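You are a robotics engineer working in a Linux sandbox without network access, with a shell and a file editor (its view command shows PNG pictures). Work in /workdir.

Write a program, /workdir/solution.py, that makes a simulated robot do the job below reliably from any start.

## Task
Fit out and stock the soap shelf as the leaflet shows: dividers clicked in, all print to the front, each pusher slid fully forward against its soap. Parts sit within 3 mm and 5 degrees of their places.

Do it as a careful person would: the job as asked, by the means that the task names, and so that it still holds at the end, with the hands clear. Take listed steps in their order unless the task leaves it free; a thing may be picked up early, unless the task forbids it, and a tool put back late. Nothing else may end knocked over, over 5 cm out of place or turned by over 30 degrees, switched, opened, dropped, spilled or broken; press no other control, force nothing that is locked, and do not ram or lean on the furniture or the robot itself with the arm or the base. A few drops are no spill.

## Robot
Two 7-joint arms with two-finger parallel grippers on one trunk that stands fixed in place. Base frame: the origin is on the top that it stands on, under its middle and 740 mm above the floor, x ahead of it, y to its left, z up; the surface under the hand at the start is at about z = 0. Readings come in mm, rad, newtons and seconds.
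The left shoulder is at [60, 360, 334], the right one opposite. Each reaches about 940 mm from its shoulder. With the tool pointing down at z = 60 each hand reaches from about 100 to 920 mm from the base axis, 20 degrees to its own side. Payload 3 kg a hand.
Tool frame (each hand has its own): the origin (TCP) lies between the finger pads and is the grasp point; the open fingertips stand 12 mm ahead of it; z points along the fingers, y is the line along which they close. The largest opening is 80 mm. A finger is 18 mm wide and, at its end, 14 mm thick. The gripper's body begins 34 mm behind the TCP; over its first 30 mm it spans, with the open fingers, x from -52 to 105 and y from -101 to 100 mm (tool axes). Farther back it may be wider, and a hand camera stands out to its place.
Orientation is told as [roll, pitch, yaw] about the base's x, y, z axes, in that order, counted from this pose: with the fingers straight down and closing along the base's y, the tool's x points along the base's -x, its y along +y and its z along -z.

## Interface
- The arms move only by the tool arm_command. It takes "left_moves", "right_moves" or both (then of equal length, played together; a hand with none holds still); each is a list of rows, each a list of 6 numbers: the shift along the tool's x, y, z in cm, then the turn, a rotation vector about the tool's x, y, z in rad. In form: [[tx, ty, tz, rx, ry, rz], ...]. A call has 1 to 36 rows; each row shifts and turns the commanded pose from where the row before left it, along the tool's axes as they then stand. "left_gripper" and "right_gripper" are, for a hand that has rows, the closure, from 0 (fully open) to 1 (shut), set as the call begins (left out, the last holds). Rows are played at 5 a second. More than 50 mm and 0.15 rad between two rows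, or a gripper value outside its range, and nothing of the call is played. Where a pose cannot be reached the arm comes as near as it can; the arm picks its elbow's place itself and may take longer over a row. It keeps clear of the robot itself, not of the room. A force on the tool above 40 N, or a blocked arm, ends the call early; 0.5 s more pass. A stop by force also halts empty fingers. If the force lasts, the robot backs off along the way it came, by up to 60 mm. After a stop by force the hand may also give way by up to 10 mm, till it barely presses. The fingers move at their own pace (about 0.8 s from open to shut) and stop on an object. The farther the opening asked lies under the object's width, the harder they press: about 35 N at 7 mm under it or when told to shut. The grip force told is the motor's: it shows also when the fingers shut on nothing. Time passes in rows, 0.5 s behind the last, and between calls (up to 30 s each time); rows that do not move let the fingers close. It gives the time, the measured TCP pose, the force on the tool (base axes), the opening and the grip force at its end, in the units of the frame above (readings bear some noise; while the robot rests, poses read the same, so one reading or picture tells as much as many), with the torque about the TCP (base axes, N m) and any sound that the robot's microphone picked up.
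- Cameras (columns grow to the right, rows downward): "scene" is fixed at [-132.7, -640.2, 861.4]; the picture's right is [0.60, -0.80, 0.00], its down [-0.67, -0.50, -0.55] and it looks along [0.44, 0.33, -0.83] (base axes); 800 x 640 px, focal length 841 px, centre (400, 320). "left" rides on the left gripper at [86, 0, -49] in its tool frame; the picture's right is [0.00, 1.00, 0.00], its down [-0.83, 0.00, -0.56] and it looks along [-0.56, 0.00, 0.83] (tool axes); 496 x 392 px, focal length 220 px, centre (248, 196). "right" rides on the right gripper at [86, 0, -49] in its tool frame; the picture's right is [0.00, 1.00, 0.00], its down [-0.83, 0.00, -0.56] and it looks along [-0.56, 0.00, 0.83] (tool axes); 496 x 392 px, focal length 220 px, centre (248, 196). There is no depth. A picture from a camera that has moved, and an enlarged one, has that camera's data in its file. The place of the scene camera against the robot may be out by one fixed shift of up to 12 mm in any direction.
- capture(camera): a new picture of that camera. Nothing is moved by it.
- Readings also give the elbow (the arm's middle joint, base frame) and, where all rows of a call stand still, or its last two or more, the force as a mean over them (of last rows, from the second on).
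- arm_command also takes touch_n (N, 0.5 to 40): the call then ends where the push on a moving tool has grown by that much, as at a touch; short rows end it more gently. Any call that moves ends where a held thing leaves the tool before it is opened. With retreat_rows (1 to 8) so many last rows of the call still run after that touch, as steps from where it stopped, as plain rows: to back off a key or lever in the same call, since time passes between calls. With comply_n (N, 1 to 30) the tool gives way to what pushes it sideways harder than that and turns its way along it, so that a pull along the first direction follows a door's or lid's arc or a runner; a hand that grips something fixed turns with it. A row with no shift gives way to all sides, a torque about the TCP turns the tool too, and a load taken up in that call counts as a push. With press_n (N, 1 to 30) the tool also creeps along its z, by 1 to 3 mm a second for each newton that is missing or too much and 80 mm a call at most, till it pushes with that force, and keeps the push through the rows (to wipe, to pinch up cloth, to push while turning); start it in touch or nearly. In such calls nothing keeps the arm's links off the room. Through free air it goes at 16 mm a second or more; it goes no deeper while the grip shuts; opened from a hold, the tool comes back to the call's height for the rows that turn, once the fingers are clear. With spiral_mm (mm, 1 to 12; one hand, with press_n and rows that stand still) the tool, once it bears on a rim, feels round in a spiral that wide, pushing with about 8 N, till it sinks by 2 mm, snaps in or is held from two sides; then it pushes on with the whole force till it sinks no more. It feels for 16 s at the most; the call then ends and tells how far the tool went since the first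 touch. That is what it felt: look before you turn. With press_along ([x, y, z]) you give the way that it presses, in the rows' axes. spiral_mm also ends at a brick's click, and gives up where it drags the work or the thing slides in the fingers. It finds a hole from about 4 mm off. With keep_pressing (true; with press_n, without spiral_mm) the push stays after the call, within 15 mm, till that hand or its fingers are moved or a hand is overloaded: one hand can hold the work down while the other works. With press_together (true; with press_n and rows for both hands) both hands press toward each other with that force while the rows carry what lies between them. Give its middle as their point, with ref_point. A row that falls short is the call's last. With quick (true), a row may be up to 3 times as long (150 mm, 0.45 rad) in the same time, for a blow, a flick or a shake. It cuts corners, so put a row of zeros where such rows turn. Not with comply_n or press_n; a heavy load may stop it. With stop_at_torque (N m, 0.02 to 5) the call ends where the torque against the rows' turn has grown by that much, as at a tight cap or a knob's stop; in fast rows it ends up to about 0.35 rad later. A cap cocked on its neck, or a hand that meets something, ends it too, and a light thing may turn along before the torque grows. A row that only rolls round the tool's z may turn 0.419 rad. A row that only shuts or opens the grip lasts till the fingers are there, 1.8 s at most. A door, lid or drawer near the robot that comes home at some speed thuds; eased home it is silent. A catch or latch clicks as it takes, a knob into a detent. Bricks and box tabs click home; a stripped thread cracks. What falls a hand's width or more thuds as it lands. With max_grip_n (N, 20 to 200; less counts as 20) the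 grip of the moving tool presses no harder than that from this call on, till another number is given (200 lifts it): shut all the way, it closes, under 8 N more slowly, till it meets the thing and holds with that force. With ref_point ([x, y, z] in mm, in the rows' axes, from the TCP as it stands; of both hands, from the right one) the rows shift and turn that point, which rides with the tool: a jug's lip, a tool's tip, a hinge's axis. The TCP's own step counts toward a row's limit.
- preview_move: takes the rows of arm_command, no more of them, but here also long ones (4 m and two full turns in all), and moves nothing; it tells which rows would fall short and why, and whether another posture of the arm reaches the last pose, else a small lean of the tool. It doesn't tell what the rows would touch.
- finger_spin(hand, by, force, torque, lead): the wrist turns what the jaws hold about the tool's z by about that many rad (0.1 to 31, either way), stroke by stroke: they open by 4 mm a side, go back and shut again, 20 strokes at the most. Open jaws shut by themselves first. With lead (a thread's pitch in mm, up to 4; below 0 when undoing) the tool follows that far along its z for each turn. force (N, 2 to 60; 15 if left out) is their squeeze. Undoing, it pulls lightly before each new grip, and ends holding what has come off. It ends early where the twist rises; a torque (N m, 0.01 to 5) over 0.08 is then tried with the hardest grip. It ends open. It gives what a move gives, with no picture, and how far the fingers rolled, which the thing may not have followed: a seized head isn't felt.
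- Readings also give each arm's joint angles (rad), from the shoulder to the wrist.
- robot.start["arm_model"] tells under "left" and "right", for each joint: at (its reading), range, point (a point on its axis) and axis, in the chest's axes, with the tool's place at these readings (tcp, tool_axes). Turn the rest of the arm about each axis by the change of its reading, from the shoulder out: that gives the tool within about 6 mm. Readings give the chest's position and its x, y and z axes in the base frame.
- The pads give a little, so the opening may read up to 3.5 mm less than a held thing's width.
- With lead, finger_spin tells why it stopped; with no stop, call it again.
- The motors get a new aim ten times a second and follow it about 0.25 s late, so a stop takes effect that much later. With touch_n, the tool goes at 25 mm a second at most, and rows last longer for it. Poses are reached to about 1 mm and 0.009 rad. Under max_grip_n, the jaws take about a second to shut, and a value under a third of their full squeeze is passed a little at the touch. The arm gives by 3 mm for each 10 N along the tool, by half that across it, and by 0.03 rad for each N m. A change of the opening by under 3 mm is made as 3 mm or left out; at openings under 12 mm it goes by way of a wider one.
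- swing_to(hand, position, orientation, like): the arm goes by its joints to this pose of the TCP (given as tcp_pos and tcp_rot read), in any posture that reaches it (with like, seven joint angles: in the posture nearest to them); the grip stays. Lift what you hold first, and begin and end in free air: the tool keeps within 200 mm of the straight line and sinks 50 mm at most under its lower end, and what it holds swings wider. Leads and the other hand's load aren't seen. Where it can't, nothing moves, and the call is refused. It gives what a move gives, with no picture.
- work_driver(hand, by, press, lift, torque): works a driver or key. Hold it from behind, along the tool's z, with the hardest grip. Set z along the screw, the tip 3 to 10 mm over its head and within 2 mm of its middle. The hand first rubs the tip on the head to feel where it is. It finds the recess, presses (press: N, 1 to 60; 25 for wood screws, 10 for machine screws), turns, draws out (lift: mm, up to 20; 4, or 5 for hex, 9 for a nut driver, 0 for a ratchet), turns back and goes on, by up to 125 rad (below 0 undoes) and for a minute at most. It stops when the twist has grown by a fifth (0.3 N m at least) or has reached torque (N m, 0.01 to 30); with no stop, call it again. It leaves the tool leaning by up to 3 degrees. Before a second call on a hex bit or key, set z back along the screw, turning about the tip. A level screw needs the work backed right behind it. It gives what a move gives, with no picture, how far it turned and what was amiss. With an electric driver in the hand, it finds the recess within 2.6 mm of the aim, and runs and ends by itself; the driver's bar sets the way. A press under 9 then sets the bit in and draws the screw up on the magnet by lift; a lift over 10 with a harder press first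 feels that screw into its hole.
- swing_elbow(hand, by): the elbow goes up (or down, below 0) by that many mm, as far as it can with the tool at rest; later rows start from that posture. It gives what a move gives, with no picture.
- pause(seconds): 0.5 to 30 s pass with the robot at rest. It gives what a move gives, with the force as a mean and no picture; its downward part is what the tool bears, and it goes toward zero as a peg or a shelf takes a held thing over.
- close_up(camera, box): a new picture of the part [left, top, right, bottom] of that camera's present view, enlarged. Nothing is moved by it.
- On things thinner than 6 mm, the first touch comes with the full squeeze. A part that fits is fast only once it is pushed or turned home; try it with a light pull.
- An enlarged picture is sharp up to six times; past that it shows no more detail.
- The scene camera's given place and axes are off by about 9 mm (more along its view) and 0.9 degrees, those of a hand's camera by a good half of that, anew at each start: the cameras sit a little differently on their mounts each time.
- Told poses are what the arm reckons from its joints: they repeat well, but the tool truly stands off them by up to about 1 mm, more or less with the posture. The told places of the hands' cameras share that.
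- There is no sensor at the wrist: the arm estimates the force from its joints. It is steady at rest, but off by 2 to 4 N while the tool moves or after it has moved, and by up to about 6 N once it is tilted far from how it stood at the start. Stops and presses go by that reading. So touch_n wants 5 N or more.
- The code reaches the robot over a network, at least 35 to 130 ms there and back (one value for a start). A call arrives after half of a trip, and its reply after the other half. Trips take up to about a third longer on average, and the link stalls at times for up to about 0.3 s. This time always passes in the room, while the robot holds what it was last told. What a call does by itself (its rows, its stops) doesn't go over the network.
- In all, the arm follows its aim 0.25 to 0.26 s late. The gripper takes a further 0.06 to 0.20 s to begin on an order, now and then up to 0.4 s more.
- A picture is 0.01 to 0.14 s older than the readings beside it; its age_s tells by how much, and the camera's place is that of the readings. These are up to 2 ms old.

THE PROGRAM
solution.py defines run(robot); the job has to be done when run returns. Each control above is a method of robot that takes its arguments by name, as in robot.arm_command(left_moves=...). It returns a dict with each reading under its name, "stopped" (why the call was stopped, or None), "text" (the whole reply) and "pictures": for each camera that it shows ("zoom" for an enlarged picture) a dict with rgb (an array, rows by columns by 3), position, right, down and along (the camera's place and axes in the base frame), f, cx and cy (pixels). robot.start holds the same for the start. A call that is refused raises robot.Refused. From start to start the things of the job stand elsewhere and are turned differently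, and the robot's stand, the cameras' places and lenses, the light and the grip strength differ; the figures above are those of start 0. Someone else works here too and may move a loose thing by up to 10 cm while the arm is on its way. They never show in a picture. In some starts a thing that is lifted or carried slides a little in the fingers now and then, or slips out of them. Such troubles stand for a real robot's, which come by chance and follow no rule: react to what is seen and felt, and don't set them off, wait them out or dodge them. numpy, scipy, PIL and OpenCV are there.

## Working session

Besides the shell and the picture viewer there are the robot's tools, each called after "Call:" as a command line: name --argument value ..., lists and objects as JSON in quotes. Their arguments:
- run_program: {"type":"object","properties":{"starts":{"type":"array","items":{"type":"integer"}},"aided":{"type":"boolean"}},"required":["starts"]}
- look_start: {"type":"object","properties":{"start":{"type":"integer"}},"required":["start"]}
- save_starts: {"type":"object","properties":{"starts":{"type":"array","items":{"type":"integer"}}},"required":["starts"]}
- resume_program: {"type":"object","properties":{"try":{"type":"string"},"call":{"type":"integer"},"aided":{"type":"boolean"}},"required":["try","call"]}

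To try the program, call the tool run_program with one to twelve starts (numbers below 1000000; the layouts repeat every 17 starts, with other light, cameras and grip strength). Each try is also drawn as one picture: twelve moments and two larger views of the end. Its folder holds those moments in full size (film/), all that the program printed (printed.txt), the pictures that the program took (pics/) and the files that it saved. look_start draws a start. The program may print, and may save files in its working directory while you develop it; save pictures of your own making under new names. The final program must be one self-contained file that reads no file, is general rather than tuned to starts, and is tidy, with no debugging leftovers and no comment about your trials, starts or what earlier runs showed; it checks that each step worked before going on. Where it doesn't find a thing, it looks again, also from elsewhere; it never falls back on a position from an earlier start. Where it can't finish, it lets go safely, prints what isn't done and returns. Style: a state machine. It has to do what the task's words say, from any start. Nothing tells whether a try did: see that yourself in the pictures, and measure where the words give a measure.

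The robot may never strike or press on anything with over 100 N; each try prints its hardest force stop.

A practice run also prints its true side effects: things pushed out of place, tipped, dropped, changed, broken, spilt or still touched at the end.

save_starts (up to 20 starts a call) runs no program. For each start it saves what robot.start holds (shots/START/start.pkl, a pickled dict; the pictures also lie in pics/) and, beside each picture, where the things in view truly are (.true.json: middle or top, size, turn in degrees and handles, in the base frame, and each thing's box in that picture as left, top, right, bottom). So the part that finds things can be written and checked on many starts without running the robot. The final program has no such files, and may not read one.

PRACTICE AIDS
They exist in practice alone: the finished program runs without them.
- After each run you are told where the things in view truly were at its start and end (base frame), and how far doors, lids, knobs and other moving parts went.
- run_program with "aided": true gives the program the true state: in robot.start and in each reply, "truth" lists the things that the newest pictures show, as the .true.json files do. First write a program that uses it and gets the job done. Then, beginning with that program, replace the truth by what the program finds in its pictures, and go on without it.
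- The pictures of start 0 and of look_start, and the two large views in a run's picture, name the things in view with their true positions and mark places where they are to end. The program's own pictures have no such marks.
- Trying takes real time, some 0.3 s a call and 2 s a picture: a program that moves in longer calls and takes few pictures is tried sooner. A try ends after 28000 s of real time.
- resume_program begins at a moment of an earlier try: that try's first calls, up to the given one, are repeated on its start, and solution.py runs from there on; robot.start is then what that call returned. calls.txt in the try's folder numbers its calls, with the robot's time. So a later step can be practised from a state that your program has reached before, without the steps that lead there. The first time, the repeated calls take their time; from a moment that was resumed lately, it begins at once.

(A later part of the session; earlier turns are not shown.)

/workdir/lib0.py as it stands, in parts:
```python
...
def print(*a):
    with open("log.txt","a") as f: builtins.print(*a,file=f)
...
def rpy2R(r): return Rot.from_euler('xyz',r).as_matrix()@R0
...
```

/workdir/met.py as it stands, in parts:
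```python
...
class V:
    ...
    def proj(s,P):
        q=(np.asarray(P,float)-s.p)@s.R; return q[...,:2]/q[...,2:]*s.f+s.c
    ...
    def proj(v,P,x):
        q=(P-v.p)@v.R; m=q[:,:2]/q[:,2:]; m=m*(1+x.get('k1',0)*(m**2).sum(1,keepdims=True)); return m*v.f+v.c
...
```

Call:
run_program --starts '[26,27,28,29,30,31,32,33]' --aided true

```text
start 26: the program ran to its end; ended at 12 s after 21 calls; force stops 0; side effects: none; picture: runs/007_start26/film.png
truly, at the start (base frame, mm): front stop middle [280.0, -240.0, 27.0], turned -80.0 degrees; rose soap ticket middle [201.0, -254.0, 21.0], turned -80.0 degrees; rose soap box middle [309.0, 506.0, 44.0], turned 52.0 degrees; rose soap box middle [421.0, 637.0, 44.0], turned 46.0 degrees; front stop middle [320.0, -234.0, 27.0], turned -80.0 degrees; lemon soap ticket middle [241.0, -247.0, 21.0], turned -80.0 degrees; lemon soap box middle [234.0, 353.0, 44.0], turned 85.0 degrees; lemon soap box middle [353.0, 316.0, 44.0], turned -43.0 degrees; front stop middle [359.0, -227.0, 27.0], turned -80.0 degrees; ocean soap ticket middle [162.0, -260.0, 21.0], turned -80.0 degrees; ocean soap box middle [601.0, 336.0, 44.0], turned -172.0 degrees; ocean soap box middle [306.0, 419.0, 44.0], turned -126.0 degrees; offer sign middle [449.0, 393.0, 82.0], turned -82.0 degrees; divider middle [352.0, -17.0, 30.0], turned -96.0 degrees; divider middle [348.0, -53.0, 30.0], turned -96.0 degrees; divider middle [345.0, -89.0, 30.0], turned -96.0 degrees
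truly, at the end (base frame, mm): front stop middle [280.0, -240.0, 27.0], turned -80.0 degrees; rose soap ticket middle [201.0, -254.0, 21.0], turned -80.0 degrees; rose soap box middle [309.0, 506.0, 44.0], turned 52.0 degrees; rose soap box middle [421.0, 637.0, 44.0], turned 46.0 degrees; front stop middle [320.0, -234.0, 27.0], turned -80.0 degrees; lemon soap ticket middle [241.0, -247.0, 21.0], turned -80.0 degrees; lemon soap box middle [234.0, 353.0, 44.0], turned 85.0 degrees; lemon soap box middle [353.0, 316.0, 44.0], turned -43.0 degrees; front stop middle [359.0, -227.0, 27.0], turned -80.0 degrees; ocean soap ticket middle [162.0, -260.0, 21.0], turned -80.0 degrees; ocean soap box middle [601.0, 336.0, 44.0], turned -172.0 degrees; ocean soap box middle [306.0, 419.0, 44.0], turned -126.0 degrees; offer sign middle [449.0, 393.0, 82.0], turned -82.0 degrees; divider middle [352.0, -17.0, 30.0], turned -96.0 degrees; divider middle [348.0, -53.0, 30.0], turned -96.0 degrees; divider middle [345.0, -89.0, 30.0], turned -96.0 degrees

start 27: the program ran to its end; ended at 10 s after 21 calls; force stops 0; side effects: none; picture: runs/007_start27/film.png
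truly, at the start (base frame, mm): front stop middle [337.0, -363.0, 27.0], turned -85.0 degrees; rose soap ticket middle [257.0, -369.0, 21.0], turned -85.0 degrees; rose soap box middle [213.0, 384.0, 44.0], turned -98.0 degrees; front stop middle [377.0, -359.0, 27.0], turned -85.0 degrees; lemon soap ticket middle [297.0, -366.0, 21.0], turned -85.0 degrees; lemon soap box middle [485.0, -23.0, 44.0], turned 64.0 degrees; front stop middle [417.0, -356.0, 27.0], turned -85.0 degrees; ocean soap ticket middle [217.0, -373.0, 21.0], turned -85.0 degrees; ocean soap box middle [298.0, 233.0, 44.0], turned 28.0 degrees; ocean soap box middle [517.0, 427.0, 44.0], turned -26.0 degrees; offer sign middle [425.0, 375.0, 82.0], turned -99.0 degrees; divider middle [229.0, -129.0, 30.0], turned -89.0 degrees; divider middle [230.0, -165.0, 30.0], turned -89.0 degrees; divider middle [231.0, -201.0, 30.0], turned -89.0 degrees; divider middle [231.0, -237.0, 30.0], turned -89.0 degrees; leaflet middle [655.0, 57.0, 133.0], turned -92.0 degrees
truly, at the end (base frame, mm): front stop middle [337.0, -363.0, 27.0], turned -85.0 degrees; rose soap ticket middle [257.0, -369.0, 21.0], turned -85.0 degrees; rose soap box middle [215.0, 258.0, 44.0], turned 117.0 degrees; rose soap box middle [213.0, 384.0, 44.0], turned -98.0 degrees; front stop middle [377.0, -359.0, 27.0], turned -85.0 degrees; lemon soap ticket middle [297.0, -366.0, 21.0], turned -85.0 degrees; lemon soap box middle [485.0, -23.0, 44.0], turned 64.0 degrees; lemon soap box middle [286.0, 363.0, 44.0], turned 121.0 degrees; front stop middle [417.0, -356.0, 27.0], turned -85.0 degrees; ocean soap ticket middle [217.0, -373.0, 21.0], turned -85.0 degrees; ocean soap box middle [298.0, 233.0, 44.0], turned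 28.0 degrees; ocean soap box middle [517.0, 427.0, 44.0], turned -26.0 degrees; offer sign middle [425.0, 375.0, 82.0], turned -99.0 degrees; divider middle [229.0, -129.0, 30.0], turned -89.0 degrees; divider middle [230.0, -165.0, 30.0], turned -89.0 degrees; divider middle [231.0, -201.0, 30.0], turned -89.0 degrees

start 28: the program ran to its end; ended at 12 s after 21 calls; force stops 0; side effects: none; picture: runs/007_start28/film.png
truly, at the start (base frame, mm): front stop middle [336.0, -451.0, 27.0], turned -73.0 degrees; rose soap ticket middle [260.0, -474.0, 21.0], turned -73.0 degrees; rose soap box middle [69.0, 210.0, 44.0], turned -87.0 degrees; rose soap box middle [608.0, 273.0, 44.0], turned -175.0 degrees; front stop middle [375.0, -439.0, 27.0], turned -73.0 degrees; lemon soap ticket middle [298.0, -462.0, 21.0], turned -73.0 degrees; lemon soap box middle [328.0, 134.0, 44.0], turned -165.0 degrees; lemon soap box middle [535.0, 193.0, 44.0], turned -83.0 degrees; front stop middle [413.0, -428.0, 27.0], turned -73.0 degrees; ocean soap ticket middle [221.0, -485.0, 21.0], turned -73.0 degrees; ocean soap box middle [206.0, 174.0, 44.0], turned 156.0 degrees; ocean soap box middle [290.0, 438.0, 44.0], turned -69.0 degrees; offer sign middle [429.0, 249.0, 82.0], turned -89.0 degrees; divider middle [330.0, -231.0, 30.0], turned -96.0 degrees; divider middle [326.0, -266.0, 30.0], turned -96.0 degrees; divider middle [322.0, -302.0, 30.0], turned -96.0 degrees
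truly, at the end (base frame, mm): front stop middle [336.0, -451.0, 27.0], turned -73.0 degrees; rose soap ticket middle [260.0, -474.0, 21.0], turned -73.0 degrees; rose soap box middle [69.0, 210.0, 44.0], turned -87.0 degrees; rose soap box middle [608.0, 273.0, 44.0], turned -175.0 degrees; front stop middle [375.0, -439.0, 27.0], turned -73.0 degrees; lemon soap ticket middle [298.0, -462.0, 21.0], turned -73.0 degrees; lemon soap box middle [328.0, 134.0, 44.0], turned -165.0 degrees; lemon soap box middle [535.0, 193.0, 44.0], turned -83.0 degrees; front stop middle [413.0, -428.0, 27.0], turned -73.0 degrees; ocean soap ticket middle [221.0, -485.0, 21.0], turned -73.0 degrees; ocean soap box middle [206.0, 174.0, 44.0], turned 156.0 degrees; ocean soap box middle [290.0, 438.0, 44.0], turned -69.0 degrees; offer sign middle [429.0, 249.0, 82.0], turned -89.0 degrees; divider middle [330.0, -231.0, 30.0], turned -96.0 degrees; divider middle [326.0, -266.0, 30.0], turned -96.0 degrees; divider middle [322.0, -302.0, 30.0], turned -96.0 degrees

start 29: the program ran to its end; ended at 12 s after 21 calls; force stops 0; side effects: none; picture: runs/007_start29/film.png
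truly, at the start (base frame, mm): front stop middle [320.0, -568.0, 27.0], turned -103.0 degrees; rose soap ticket middle [242.0, -550.0, 21.0], turned -103.0 degrees; rose soap box middle [567.0, 177.0, 44.0], turned 30.0 degrees; front stop middle [359.0, -577.0, 27.0], turned -103.0 degrees; lemon soap ticket middle [281.0, -559.0, 21.0], turned -103.0 degrees; lemon soap box middle [113.0, 177.0, 44.0], turned -11.0 degrees; lemon soap box middle [482.0, 75.0, 44.0], turned 3.0 degrees; front stop middle [398.0, -586.0, 27.0], turned -103.0 degrees; ocean soap ticket middle [203.0, -541.0, 21.0], turned -103.0 degrees; ocean soap box middle [291.0, 342.0, 44.0], turned -10.0 degrees; ocean soap box middle [197.0, 8.0, 44.0], turned -18.0 degrees; offer sign middle [428.0, 172.0, 82.0], turned -91.0 degrees; divider middle [292.0, -318.0, 30.0], turned -102.0 degrees; divider middle [284.0, -353.0, 30.0], turned -102.0 degrees; divider middle [276.0, -388.0, 30.0], turned -102.0 degrees; divider middle [268.0, -423.0, 30.0], turned -102.0 degrees
truly, at the end (base frame, mm): front stop middle [320.0, -568.0, 27.0], turned -103.0 degrees; rose soap ticket middle [242.0, -550.0, 21.0], turned -103.0 degrees; rose soap box middle [567.0, 177.0, 44.0], turned 30.0 degrees; rose soap box middle [279.0, 89.0, 44.0], turned 62.0 degrees; front stop middle [359.0, -577.0, 27.0], turned -103.0 degrees; lemon soap ticket middle [281.0, -559.0, 21.0], turned -103.0 degrees; lemon soap box middle [113.0, 177.0, 44.0], turned -11.0 degrees; lemon soap box middle [482.0, 75.0, 44.0], turned 3.0 degrees; front stop middle [398.0, -586.0, 27.0], turned -103.0 degrees; ocean soap ticket middle [203.0, -541.0, 21.0], turned -103.0 degrees; ocean soap box middle [291.0, 342.0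, 44.0], turned -10.0 degrees; ocean soap box middle [197.0, 8.0, 44.0], turned -18.0 degrees; offer sign middle [428.0, 172.0, 82.0], turned -91.0 degrees; divider middle [292.0, -318.0, 30.0], turned -102.0 degrees; divider middle [284.0, -353.0, 30.0], turned -102.0 degrees; divider middle [276.0, -388.0, 30.0], turned -102.0 degrees

start 30: the program ran to its end; ended at 11 s after 21 calls; force stops 0; side effects: none; picture: runs/007_start30/film.png
truly, at the start (base frame, mm): front stop middle [364.0, -341.0, 27.0], turned -80.0 degrees; rose soap ticket middle [286.0, -355.0, 21.0], turned -80.0 degrees; rose soap box middle [56.0, 208.0, 44.0], turned -166.0 degrees; rose soap box middle [269.0, 407.0, 44.0], turned -32.0 degrees; front stop middle [404.0, -335.0, 27.0], turned -80.0 degrees; lemon soap ticket middle [325.0, -348.0, 21.0], turned -80.0 degrees; lemon soap box middle [241.0, 313.0, 44.0], turned 116.0 degrees; front stop middle [443.0, -328.0, 27.0], turned -80.0 degrees; ocean soap ticket middle [246.0, -361.0, 21.0], turned -80.0 degrees; ocean soap box middle [164.0, 219.0, 44.0], turned 73.0 degrees; offer sign middle [583.0, 295.0, 82.0], turned -74.0 degrees; divider middle [307.0, -119.0, 30.0], turned -75.0 degrees; divider middle [317.0, -154.0, 30.0], turned -75.0 degrees; divider middle [326.0, -189.0, 30.0], turned -75.0 degrees; divider middle [335.0, -223.0, 30.0], turned -75.0 degrees; leaflet middle [588.0, -101.0, 133.0], turned -93.0 degrees
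truly, at the end (base frame, mm): front stop middle [364.0, -341.0, 27.0], turned -80.0 degrees; rose soap ticket middle [286.0, -355.0, 21.0], turned -80.0 degrees; rose soap box middle [56.0, 208.0, 44.0], turned -166.0 degrees; rose soap box middle [269.0, 407.0, 44.0], turned -32.0 degrees; front stop middle [404.0, -335.0, 27.0], turned -80.0 degrees; lemon soap ticket middle [325.0, -348.0, 21.0], turned -80.0 degrees; lemon soap box middle [388.0, 247.0, 44.0], turned -172.0 degrees; lemon soap box middle [241.0, 313.0, 44.0], turned 116.0 degrees; front stop middle [443.0, -328.0, 27.0], turned -80.0 degrees; ocean soap ticket middle [246.0, -361.0, 21.0], turned -80.0 degrees; ocean soap box middle [164.0, 219.0, 44.0], turned 73.0 degrees; ocean soap box middle [431.0, 468.0, 44.0], turned -39.0 degrees; offer sign middle [583.0, 295.0, 82.0], turned -74.0 degrees; divider middle [307.0, -119.0, 30.0], turned -75.0 degrees; divider middle [317.0, -154.0, 30.0], turned -75.0 degrees; divider middle [326.0, -189.0, 30.0], turned -75.0 degrees

start 31: the program ran to its end; ended at 11 s after 21 calls; force stops 0; side effects: none; picture: runs/007_start31/film.png
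truly, at the start (base frame, mm): front stop middle [371.0, -340.0, 27.0], turned -77.0 degrees; rose soap ticket middle [293.0, -358.0, 21.0], turned -77.0 degrees; rose soap box middle [245.0, 427.0, 44.0], turned -52.0 degrees; rose soap box middle [490.0, 15.0, 44.0], turned -100.0 degrees; front stop middle [410.0, -330.0, 27.0], turned -77.0 degrees; lemon soap ticket middle [332.0, -349.0, 21.0], turned -77.0 degrees; lemon soap box middle [286.0, 299.0, 44.0], turned 119.0 degrees; front stop middle [449.0, -321.0, 27.0], turned -77.0 degrees; ocean soap ticket middle [255.0, -368.0, 21.0], turned -77.0 degrees; ocean soap box middle [435.0, 418.0, 44.0], turned 18.0 degrees; offer sign middle [361.0, 280.0, 82.0], turned -90.0 degrees; divider middle [305.0, -120.0, 30.0], turned -99.0 degrees; divider middle [299.0, -156.0, 30.0], turned -99.0 degrees; divider middle [293.0, -191.0, 30.0], turned -99.0 degrees; divider middle [287.0, -227.0, 30.0], turned -99.0 degrees; left pusher middle [407.0, 116.0, 44.0], slid to -0.0 (shut 0.0, open 118.0)
truly, at the end (base frame, mm): front stop middle [371.0, -340.0, 27.0], turned -77.0 degrees; rose soap ticket middle [293.0, -358.0, 21.0], turned -77.0 degrees; rose soap box middle [245.0, 427.0, 44.0], turned -52.0 degrees; rose soap box middle [490.0, 15.0, 44.0], turned -100.0 degrees; front stop middle [410.0, -330.0, 27.0], turned -77.0 degrees; lemon soap ticket middle [332.0, -349.0, 21.0], turned -77.0 degrees; lemon soap box middle [168.0, 95.0, 44.0], turned 59.0 degrees; lemon soap box middle [286.0, 299.0, 44.0], turned 119.0 degrees; front stop middle [449.0, -321.0, 27.0], turned -77.0 degrees; ocean soap ticket middle [255.0, -368.0, 21.0], turned -77.0 degrees; ocean soap box middle [130.0, 185.0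, 44.0], turned -85.0 degrees; ocean soap box middle [435.0, 418.0, 44.0], turned 18.0 degrees; offer sign middle [361.0, 280.0, 82.0], turned -90.0 degrees; divider middle [305.0, -120.0, 30.0], turned -99.0 degrees; divider middle [299.0, -156.0, 30.0], turned -99.0 degrees; divider middle [293.0, -191.0, 30.0], turned -99.0 degrees
truly, parts that move: left pusher slides from 0 (shut) to 118 (open) mm: -0 at the start, -0 to -0 on the way, -0 at the end

start 32: the program ran to its end; ended at 11 s after 21 calls; force stops 0; side effects: none; picture: runs/007_start32/film.png
truly, at the start (base frame, mm): front stop middle [370.0, -336.0, 27.0], turned -91.0 degrees; rose soap ticket middle [290.0, -335.0, 21.0], turned -91.0 degrees; rose soap box middle [517.0, 379.0, 44.0], turned 168.0 degrees; rose soap box middle [253.0, 456.0, 44.0], turned 87.0 degrees; front stop middle [410.0, -337.0, 27.0], turned -91.0 degrees; lemon soap ticket middle [330.0, -336.0, 21.0], turned -91.0 degrees; lemon soap box middle [295.0, 267.0, 44.0], turned 107.0 degrees; lemon soap box middle [369.0, 454.0, 44.0], turned 124.0 degrees; front stop middle [450.0, -337.0, 27.0], turned -91.0 degrees; ocean soap ticket middle [250.0, -334.0, 21.0], turned -91.0 degrees; ocean soap box middle [399.0, 167.0, 44.0], turned 103.0 degrees; ocean soap box middle [171.0, 71.0, 44.0], turned 132.0 degrees; offer sign middle [451.0, 285.0, 82.0], turned -90.0 degrees; divider middle [318.0, -153.0, 30.0], turned -93.0 degrees; divider middle [316.0, -189.0, 30.0], turned -93.0 degrees; divider middle [314.0, -225.0, 30.0], turned -93.0 degrees
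truly, at the end (base frame, mm): front stop middle [370.0, -336.0, 27.0], turned -91.0 degrees; rose soap ticket middle [290.0, -335.0, 21.0], turned -91.0 degrees; rose soap box middle [517.0, 379.0, 44.0], turned 168.0 degrees; rose soap box middle [253.0, 456.0, 44.0], turned 87.0 degrees; front stop middle [410.0, -337.0, 27.0], turned -91.0 degrees; lemon soap ticket middle [330.0, -336.0, 21.0], turned -91.0 degrees; lemon soap box middle [295.0, 267.0, 44.0], turned 107.0 degrees; lemon soap box middle [369.0, 454.0, 44.0], turned 124.0 degrees; front stop middle [450.0, -337.0, 27.0], turned -91.0 degrees; ocean soap ticket middle [250.0, -334.0, 21.0], turned -91.0 degrees; ocean soap box middle [399.0, 167.0, 44.0], turned 103.0 degrees; ocean soap box middle [171.0, 71.0, 44.0], turned 132.0 degrees; offer sign middle [451.0, 285.0, 82.0], turned -90.0 degrees; divider middle [318.0, -153.0, 30.0], turned -93.0 degrees; divider middle [316.0, -189.0, 30.0], turned -93.0 degrees; divider middle [314.0, -225.0, 30.0], turned -93.0 degrees

start 33: the program ran to its end; ended at 10 s after 21 calls; force stops 0; side effects: none; picture: runs/007_start33/film.png
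truly, at the start (base frame, mm): front stop middle [338.0, -241.0, 27.0], turned -96.0 degrees; rose soap ticket middle [259.0, -233.0, 21.0], turned -96.0 degrees; rose soap box middle [307.0, 527.0, 44.0], turned -30.0 degrees; rose soap box middle [122.0, 154.0, 44.0], turned 170.0 degrees; front stop middle [378.0, -245.0, 27.0], turned -96.0 degrees; lemon soap ticket middle [298.0, -237.0, 21.0], turned -96.0 degrees; lemon soap box middle [271.0, 427.0, 44.0], turned 128.0 degrees; lemon soap box middle [232.0, 316.0, 44.0], turned 32.0 degrees; front stop middle [418.0, -249.0, 27.0], turned -96.0 degrees; ocean soap ticket middle [219.0, -229.0, 21.0], turned -96.0 degrees; ocean soap box middle [404.0, 317.0, 44.0], turned -131.0 degrees; ocean soap box middle [531.0, 450.0, 44.0], turned -24.0 degrees; offer sign middle [449.0, 474.0, 82.0], turned -92.0 degrees; divider middle [318.0, -39.0, 30.0], turned -90.0 degrees; divider middle [318.0, -75.0, 30.0], turned -90.0 degrees; divider middle [318.0, -111.0, 30.0], turned -90.0 degrees
truly, at the end (base frame, mm): front stop middle [338.0, -241.0, 27.0], turned -96.0 degrees; rose soap ticket middle [259.0, -233.0, 21.0], turned -96.0 degrees; rose soap box middle [307.0, 527.0, 44.0], turned -30.0 degrees; rose soap box middle [122.0, 154.0, 44.0], turned 170.0 degrees; front stop middle [378.0, -245.0, 27.0], turned -96.0 degrees; lemon soap ticket middle [298.0, -237.0, 21.0], turned -96.0 degrees; lemon soap box middle [271.0, 427.0, 44.0], turned 128.0 degrees; lemon soap box middle [232.0, 316.0, 44.0], turned 32.0 degrees; front stop middle [418.0, -249.0, 27.0], turned -96.0 degrees; ocean soap ticket middle [219.0, -229.0, 21.0], turned -96.0 degrees; ocean soap box middle [404.0, 317.0,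 44.0], turned -131.0 degrees; ocean soap box middle [531.0, 450.0, 44.0], turned -24.0 degrees; offer sign middle [449.0, 474.0, 82.0], turned -92.0 degrees; divider middle [318.0, -39.0, 30.0], turned -90.0 degrees; divider middle [318.0, -75.0, 30.0], turned -90.0 degrees; divider middle [318.0, -111.0, 30.0], turned -90.0 degrees
```

```bash
cd /workdir; python3 - <<'EOF'
import glob
from PIL import Image
ims=[]
for s in range(17,34):
    d=glob.glob(f'runs/00[67]_start{s}')[0]
    ims.append(d)
W=Image.new('RGB',(496*4,392*4))
for i,s in enumerate([0,4,5,6,9,10,15,16]):
    for j,n in enumerate(['right0','left1' if s in(0,4,6,10) else 'left0']):
        W.paste(Image.open(f'{ims[s]}/{n}.png'),(((i%2)*2+j)*496,(i//2)*392))
W.save('v/a.png')
EOF
```

```text
(no output)
```

View /workdir/v/a.png

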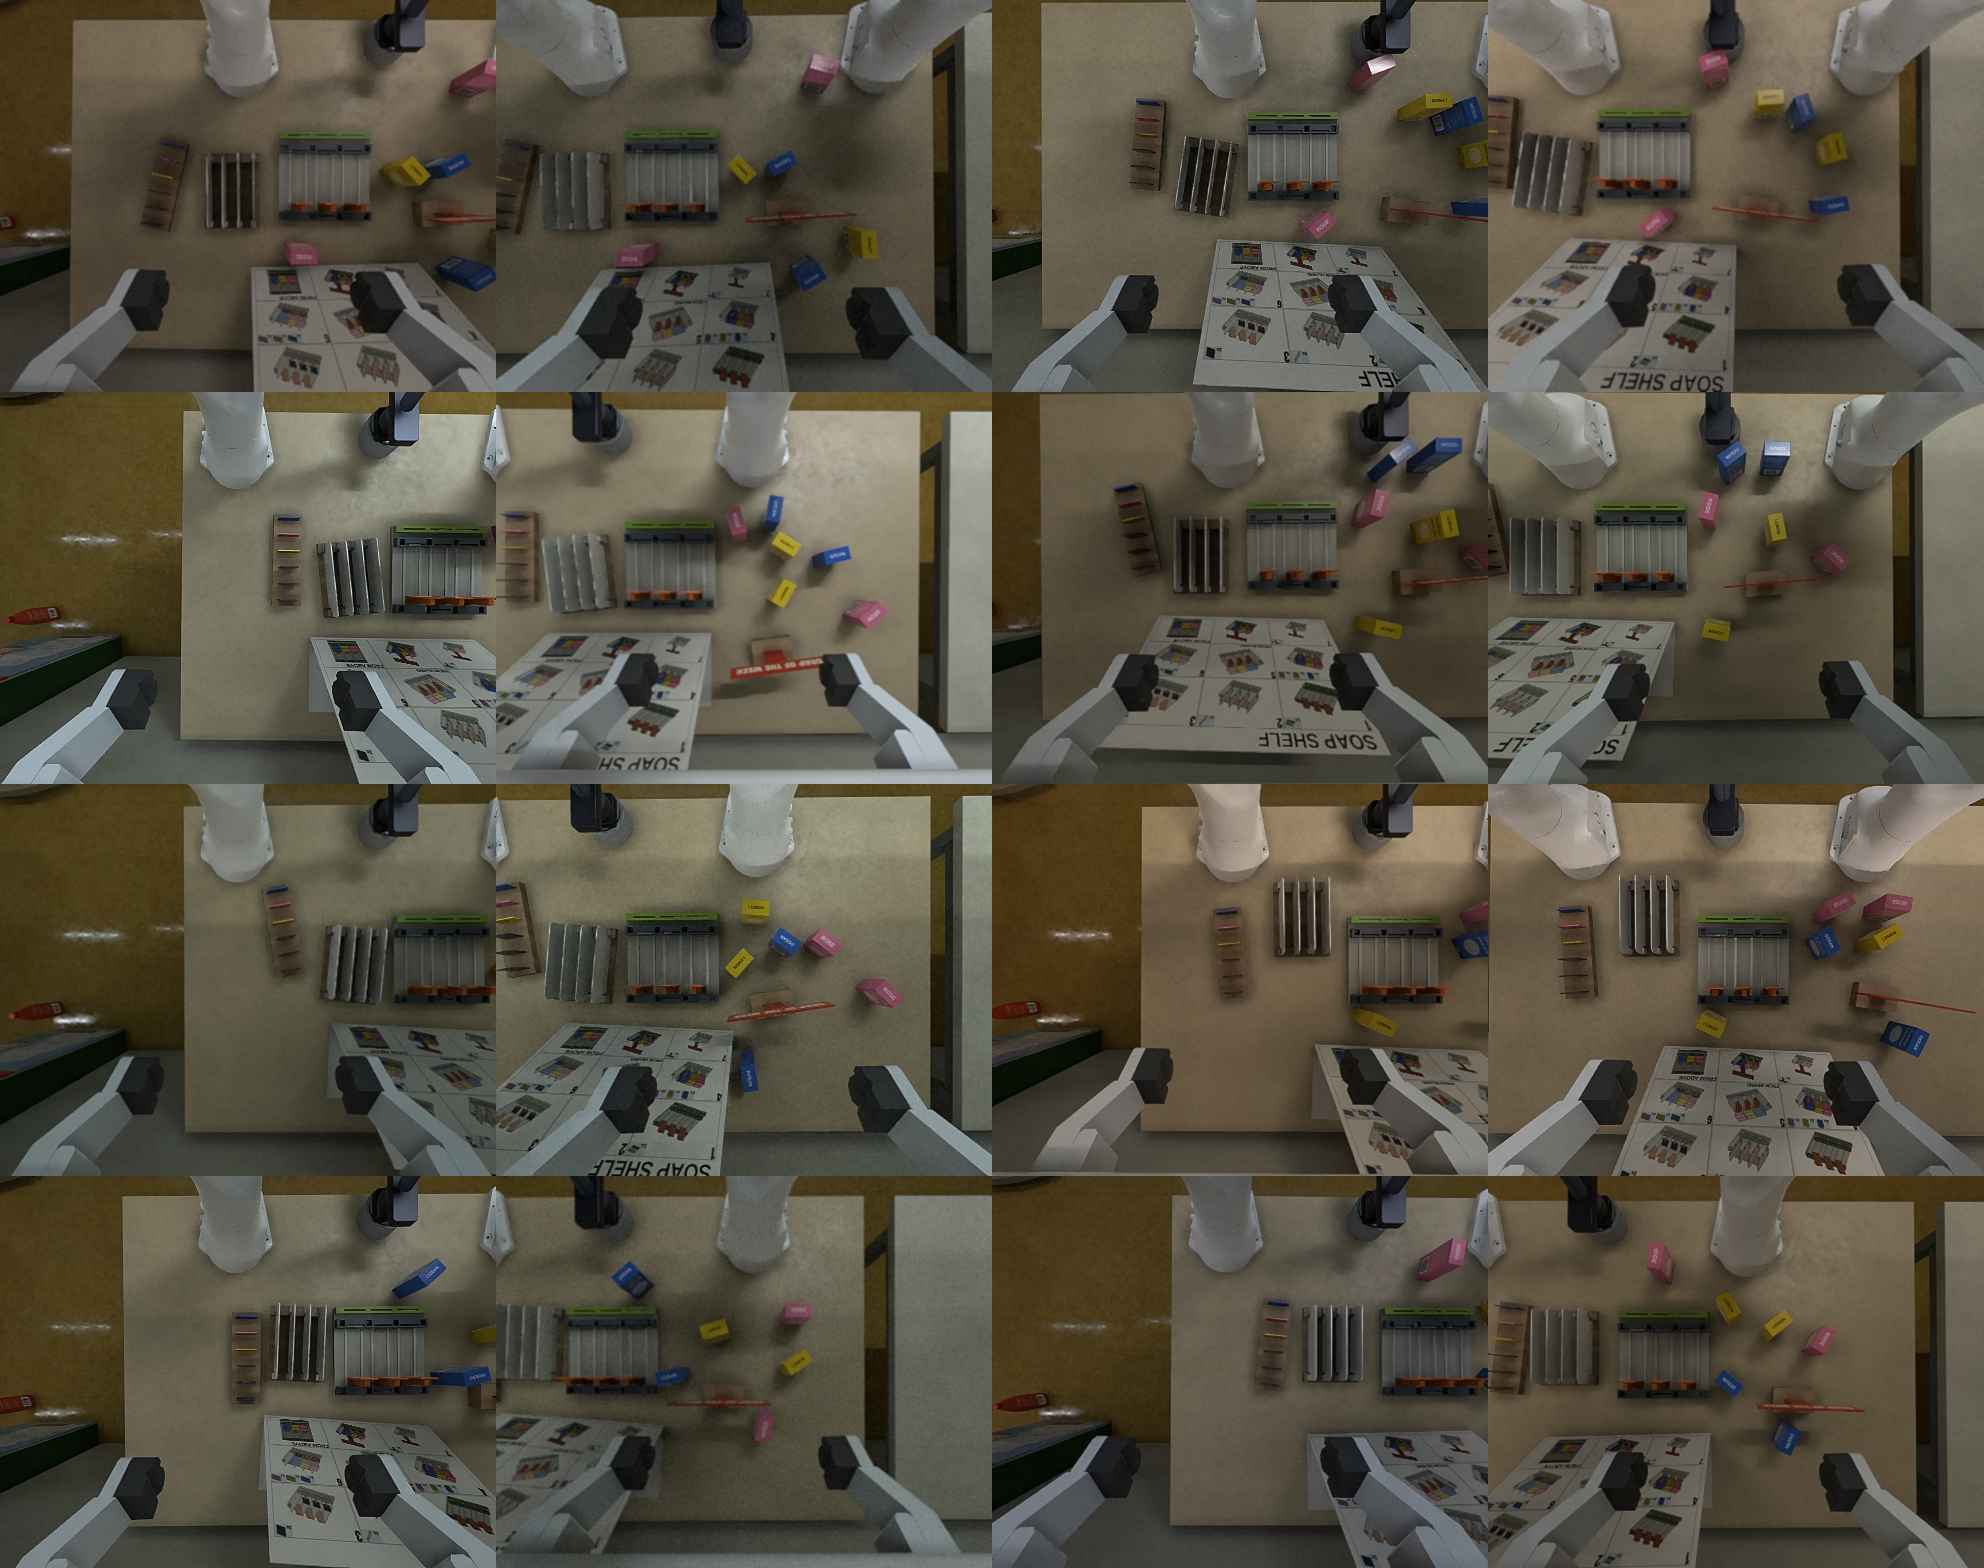

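```bash
cd /workdir
cat > c1.py <<'EOF'
from met import *
import glob
def load(s,n): return V(glob.glob(f'runs/00[67]_start{s}')[0]+'/'+n+'.pkl',n[:-1])
def lc(rgb):
    a=np.log(rgb.astype(np.float32)+6); return np.stack([a[...,0]-a[...,1],a[...,2]-a[...,1],a.mean(-1)],-1)
if __name__=='__main__':
  W=Image.new('RGB',(1500,1300),'white'); d=ImageDraw.Draw(W)
  for s in range(17,34):
    for n in('left0','right0','left1'):
        v=load(s,n); L=lc(cv2.GaussianBlur(v.rgb,(0,0),0.7))
        g=np.stack(np.meshgrid(np.arange(100,520,8),np.arange(-500,500,8),[0]),-1).reshape(-1,3); uv=np.round(v.proj(g)).astype(int)
        ok=(uv[:,0]>=0)&(uv[:,0]<496)&(uv[:,1]>=0)&(uv[:,1]<270); uv=uv[ok]
        t=np.median(L[uv[:,1],uv[:,0]],0)
        if n!='left1': print(s,n,np.round(t,2),end='; ')
        M=L-t; sel=np.random.rand(392,496)<0.12; sel&=np.hypot(M[...,0],M[...,1])>0.1; sel[:40]=0; sel[270:]=0
        for m,c in zip(M[sel],v.rgb[sel]):
            c=c/max(c.max(),1)*220; d.point((650+m[0]*450,800+m[1]*450*0.9*-1*-1),fill=tuple(int(a) for a in c))
  for g in np.arange(-2,2.1,0.25):
    d.line([(650+g*450,0),(650+g*450,1300)],fill=(220,220,220)); d.text((650+g*450,0),'%.2f'%g,fill='black')
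    d.line([(0,800+g*405),(1500,800+g*405)],fill=(220,220,220)); d.text((0,800+g*405),'%.2f'%g,fill='black')
  W.save('v/a.png')
EOF
python3 c1.py
```

```text
17 left0 [ 0.07 -0.2   4.28]; 17 right0 [ 0.11 -0.2   4.3 ]; 18 left0 [ 0.07 -0.22  4.33]; 18 right0 [ 0.07 -0.22  4.39]; 19 left0 [ 0.09 -0.26  4.3 ]; 19 right0 [ 0.13 -0.27  4.23]; 20 left0 [ 0.14 -0.22  4.31]; 20 right0 [ 0.09 -0.18  4.4 ]; 21 left0 [ 0.12 -0.22  4.36]; 21 right0 [ 0.06 -0.18  4.36]; 22 left0 [ 0.06 -0.18  4.58]; 22 right0 [ 0.02 -0.16  4.67]; 23 left0 [ 0.08 -0.24  4.39]; 23 right0 [ 0.1  -0.24  4.24]; 24 left0 [ 0.02 -0.11  4.24]; 24 right0 [ 0.04 -0.1   4.37]; 25 left0 [ 0.07 -0.21  4.31]; 25 right0 [ 0.03 -0.16  4.31]; 26 left0 [ 0.03 -0.21  4.39]; 26 right0 [ 0.04 -0.22  4.41]; 27 left0 [ 0.13 -0.23  4.48]; 27 right0 [ 0.15 -0.26  4.44]; 28 left0 [ 0.14 -0.25  4.38]; 28 right0 [ 0.12 -0.22  4.4 ]; 29 left0 [ 0.04 -0.21  4.36]; 29 right0 [ 0.06 -0.21  4.34]; 30 left0 [ 0.07 -0.17  4.41]; 30 right0 [ 0.07 -0.16  4.31]; 31 left0 [ 0.1  -0.2   4.32]; 31 right0 [ 0.09 -0.2   4.32]; 32 left0 [ 0.04 -0.21  4.22]; 32 right0 [ 0.05 -0.19  4.36]; 33 left0 [ 0.12 -0.26  4.26]; 33 right0 [ 0.07 -0.16  4.39]; 
```

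View /workdir/v/a.png

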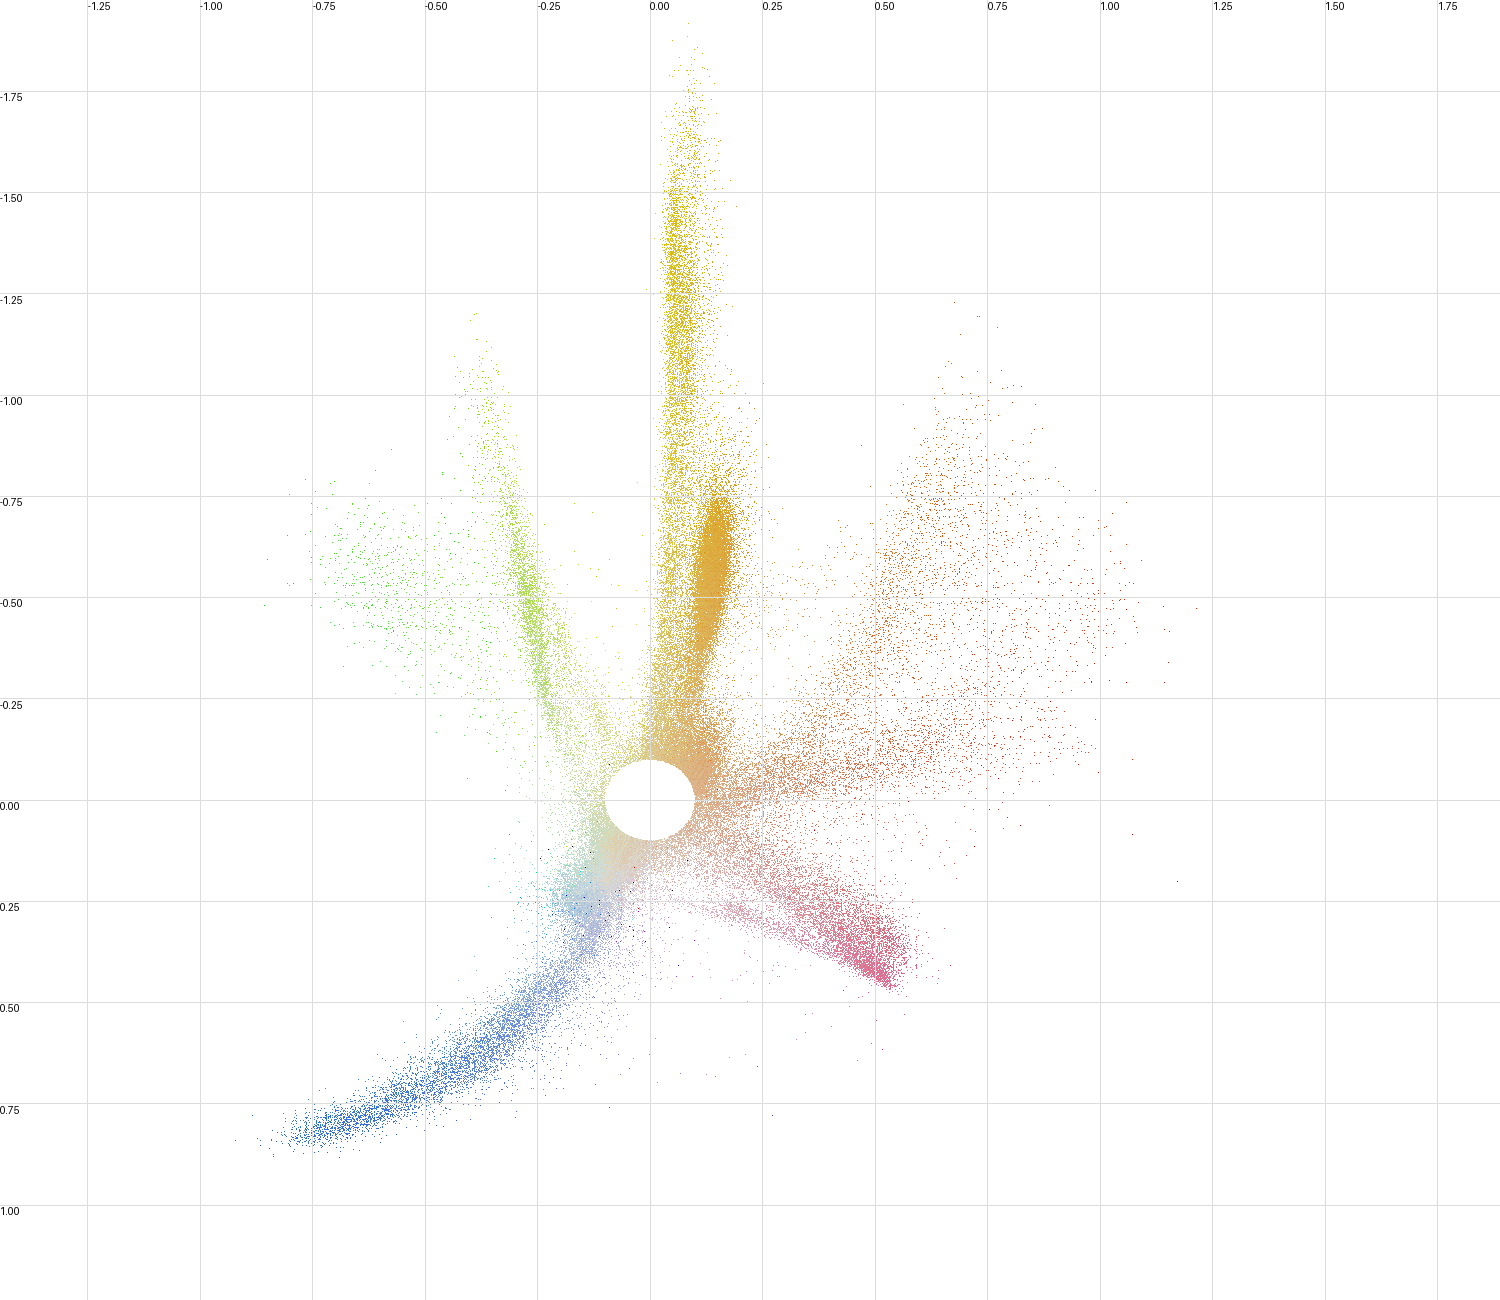

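```bash
cd /workdir; cat > c2.py <<'EOF'
from c1 import *
import json
out={}
for s in range(17,34):
    v=load(s,'left1'); L=lc(cv2.GaussianBlur(v.rgb,(0,0),0.7))
    g=np.stack(np.meshgrid(np.arange(100,520,8),np.arange(-500,500,8),[0]),-1).reshape(-1,3); uv=np.round(v.proj(g)).astype(int)
    ok=(uv[:,0]>=0)&(uv[:,0]<496)&(uv[:,1]>=0)&(uv[:,1]<270); uv=uv[ok]
    M=L-np.median(L[uv[:,1],uv[:,0]],0)
    m=((M[...,0]<-0.15)&(M[...,1]<-0.15)).astype(np.uint8)
    n,lab,st,_=cv2.connectedComponentsWithStats(m); k=1+np.argmax(st[1:,2]*(st[1:,1]<200))
    P=np.array([v.bp(p[::-1],23) for p in np.argwhere(lab==k)])[:,:2]
    c,wh,a=cv2.minAreaRect(P.astype(np.float32))
    things={}
    for n in('left0','right0','left1','scene'):
        for t in pickle.load(open(glob.glob(f'runs/00[67]_start{s}')[0]+f'/{n}.pkl','rb'))['truth']: things[(t['name'],round(t['centre'][0]/8),round(t['centre'][1]/8))]=t
    out[s-17]=dict(shelf=[c[0]+116.5,c[1]],things=list(things.values()))
    print(s-17,np.round([c[0]+116.5,c[1]]),np.round(wh),round(a,1),len(things),[ (t['name'],t['centre'],t['size'],t['yaw']) for t in things.values() if t['name'].split()[-1] not in('box','stop','ticket','divider','sign')])
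json.dump(out,open('v/layouts.json','w'))
# told camera against told tool
from lib0 import rpy2R
for f in ['004_start13/s%d'%k for k in range(7)]+['004_start13/f0','005_start13/s2','005_start13/s3']:
    v=V('runs/'+f+'.pkl'); st=v.d['state']; R=rpy2R(st['right_tcp_rot'])
    print(np.round(R.T@(v.p0-st['right_tcp_pos']),2),np.round(Rot.from_matrix(R.T@v.R0).as_rotvec(),4))
EOF
python3 c2.py
```

```text
0 [ 352. -150.] [228.  20.] 89.8 16 []
1 [345. -49.] [225.  20.] 90.0 16 []
2 [ 350. -144.] [222.  17.] 89.7 16 []
3 [ 352. -154.] [ 20. 220.] 0.0 16 []
4 [ 302. -195.] [ 20. 224.] 0.3 16 []
5 [351. 144.] [ 20. 219.] 0.4 16 []
6 [ 306. -204.] [ 20. 222.] 0.3 16 []
7 [ 348. -150.] [223.  20.] 90.0 16 []
8 [354. -48.] [ 20. 220.] 0.1 16 []
9 [346. 155.] [ 20. 226.] 0.3 16 []
10 [351.  46.] [ 20. 224.] 0.1 16 []
11 [350. -46.] [223.  20.] 89.8 16 []
12 [ 352. -147.] [ 20. 220.] 0.3 16 []
13 [356.  49.] [ 20. 223.] 0.2 16 []
14 [352.  54.] [ 20. 226.] 0.1 16 []
15 [350.  -4.] [ 22. 218.] 0.2 16 []
16 [363. 149.] [221.  22.] 89.2 16 []
[ 8.710e+01 -6.000e-02 -4.921e+01] [-0.4685 -0.4676  1.5211]
[ 8.665e+01 -2.000e-02 -4.983e+01] [-0.4678 -0.4678  1.5197]
[ 85.95   0.44 -49.61] [-0.466  -0.4671  1.5206]
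[ 86.48  -0.44 -49.94] [-0.4681 -0.4664  1.52  ]
[ 86.82   0.64 -49.66] [-0.4667 -0.4694  1.5215]
[ 87.02   0.25 -49.34] [-0.468  -0.4695  1.5188]
[ 85.92   0.5  -49.26] [-0.4686 -0.4681  1.5197]
[ 86.6    0.15 -49.73] [-0.4681 -0.4682  1.5192]
[ 85.82   0.37 -49.77] [-0.4671 -0.4677  1.5202]
[ 86.16   0.73 -49.94] [-0.4662 -0.4682  1.5201]
```

```bash
cd /workdir; cat > c3.py <<'EOF'
from met import *
from lib0 import rpy2R
for i in range(17):
    st=pickle.load(open(f'shots/{i}/start.pkl','rb')); o=[]
    for h in('left','right'):
        d=st['pictures'][h]; R=rpy2R(st[h+'_tcp_rot']); C=np.column_stack([d['right'],d['down'],d['along']])
        o+=[np.round(R.T@(d['position']-st[h+'_tcp_pos']),1),np.round(R.T@d['along'],4),np.round((R.T@d['right'])[0],4)]
    print(*o)
EOF
python3 c3.py
```

```text
[ 87.    0.3 -48.8] [-5.623e-01  4.000e-04  8.269e-01] 0.0015 [ 85.7   0.5 -49.7] [-5.627e-01 -5.000e-04  8.267e-01] -0.0004
[ 85.2  -0.7 -48.9] [-5.635e-01 -5.000e-04  8.261e-01] 0.0 [ 86.5  -0.2 -49.7] [-5.638e-01 -7.000e-04  8.259e-01] -0.001
[ 85.6   0.7 -48.9] [-5.625e-01  6.000e-04  8.268e-01] -0.0004 [ 85.6  -0.3 -49.6] [-5.626e-01  2.000e-04  8.267e-01] -0.0008
[ 85.6  -0.8 -48.8] [-5.619e-01  7.000e-04  8.272e-01] 0.0009 [ 87.1  -0.4 -49. ] [-5.625e-01  5.000e-04  8.268e-01] 0.0003
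[ 87.   -0.2 -48.9] [-5.631e-01  1.000e-04  8.264e-01] -0.0005 [ 86.    0.7 -49.7] [-5.632e-01 -4.000e-04  8.264e-01] -0.001
[ 86.   -0.9 -48.8] [-5.634e-01 -8.000e-04  8.261e-01] -0.001 [ 86.6   0.2 -49.6] [-0.5621 -0.0011  0.8271] -0.0007
[ 85.2   0.7 -48.7] [-5.618e-01 -5.000e-04  8.272e-01] -0.0005 [ 85.7  -0.5 -49.4] [-5.627e-01  4.000e-04  8.267e-01] -0.0003
[ 85.7  -0.9 -48.6] [-0.5623  0.0009  0.8269] 0.0001 [ 86.8  -0.2 -49.5] [-5.625e-01  6.000e-04  8.269e-01] -0.0001
[ 87.3  -0.1 -48.4] [-0.5618  0.0021  0.8273] 0.0012 [ 85.8   0.5 -50.1] [-0.5614  0.0017  0.8275] 0.0005
[ 85.1  -0.3 -48.5] [-5.631e-01 -5.000e-04  8.265e-01] 0.0001 [ 86.3  -0.5 -49.6] [-5.623e-01 -8.000e-04  8.270e-01] 0.0007
[ 84.8  -0.1 -48.7] [-5.626e-01  4.000e-04  8.268e-01] -0.0003 [ 86.2  -0.8 -49.8] [-0.5632  0.0009  0.8263] 0.0001
[ 86.    0.8 -48.7] [-0.5621  0.001   0.8271] -0.0002 [ 85.3  -0.3 -49.4] [-5.624e-01 -1.000e-04  8.269e-01] -0.0004
[ 86.3   1.1 -48.6] [-0.5629 -0.0012  0.8265] -0.0002 [ 85.2  -0.1 -49.8] [-0.5625 -0.0016  0.8268] -0.0009
[ 85.7  -1.1 -48.3] [-5.629e-01 -3.000e-04  8.266e-01] 0.0001 [ 86.6  -0.3 -49.9] [-5.625e-01 -3.000e-04  8.268e-01] 0.0001
[ 85.9   0.8 -49. ] [-5.620e-01  2.000e-04  8.272e-01] 0.0006 [ 85.4  -0.5 -49.6] [-5.620e-01  7.000e-04  8.271e-01] 0.001
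[ 85.4   0.5 -48.8] [-0.5612  0.0012  0.8276] 0.0014 [ 85.6  -0.2 -49.6] [-5.614e-01 -3.000e-04  8.276e-01] 0.0003
[ 86.8  -1.  -48.6] [-5.642e-01  8.000e-04  8.257e-01] 0.0004 [ 86.2   0.5 -49.9] [-0.564   0.0009  0.8258] 0.0003
```

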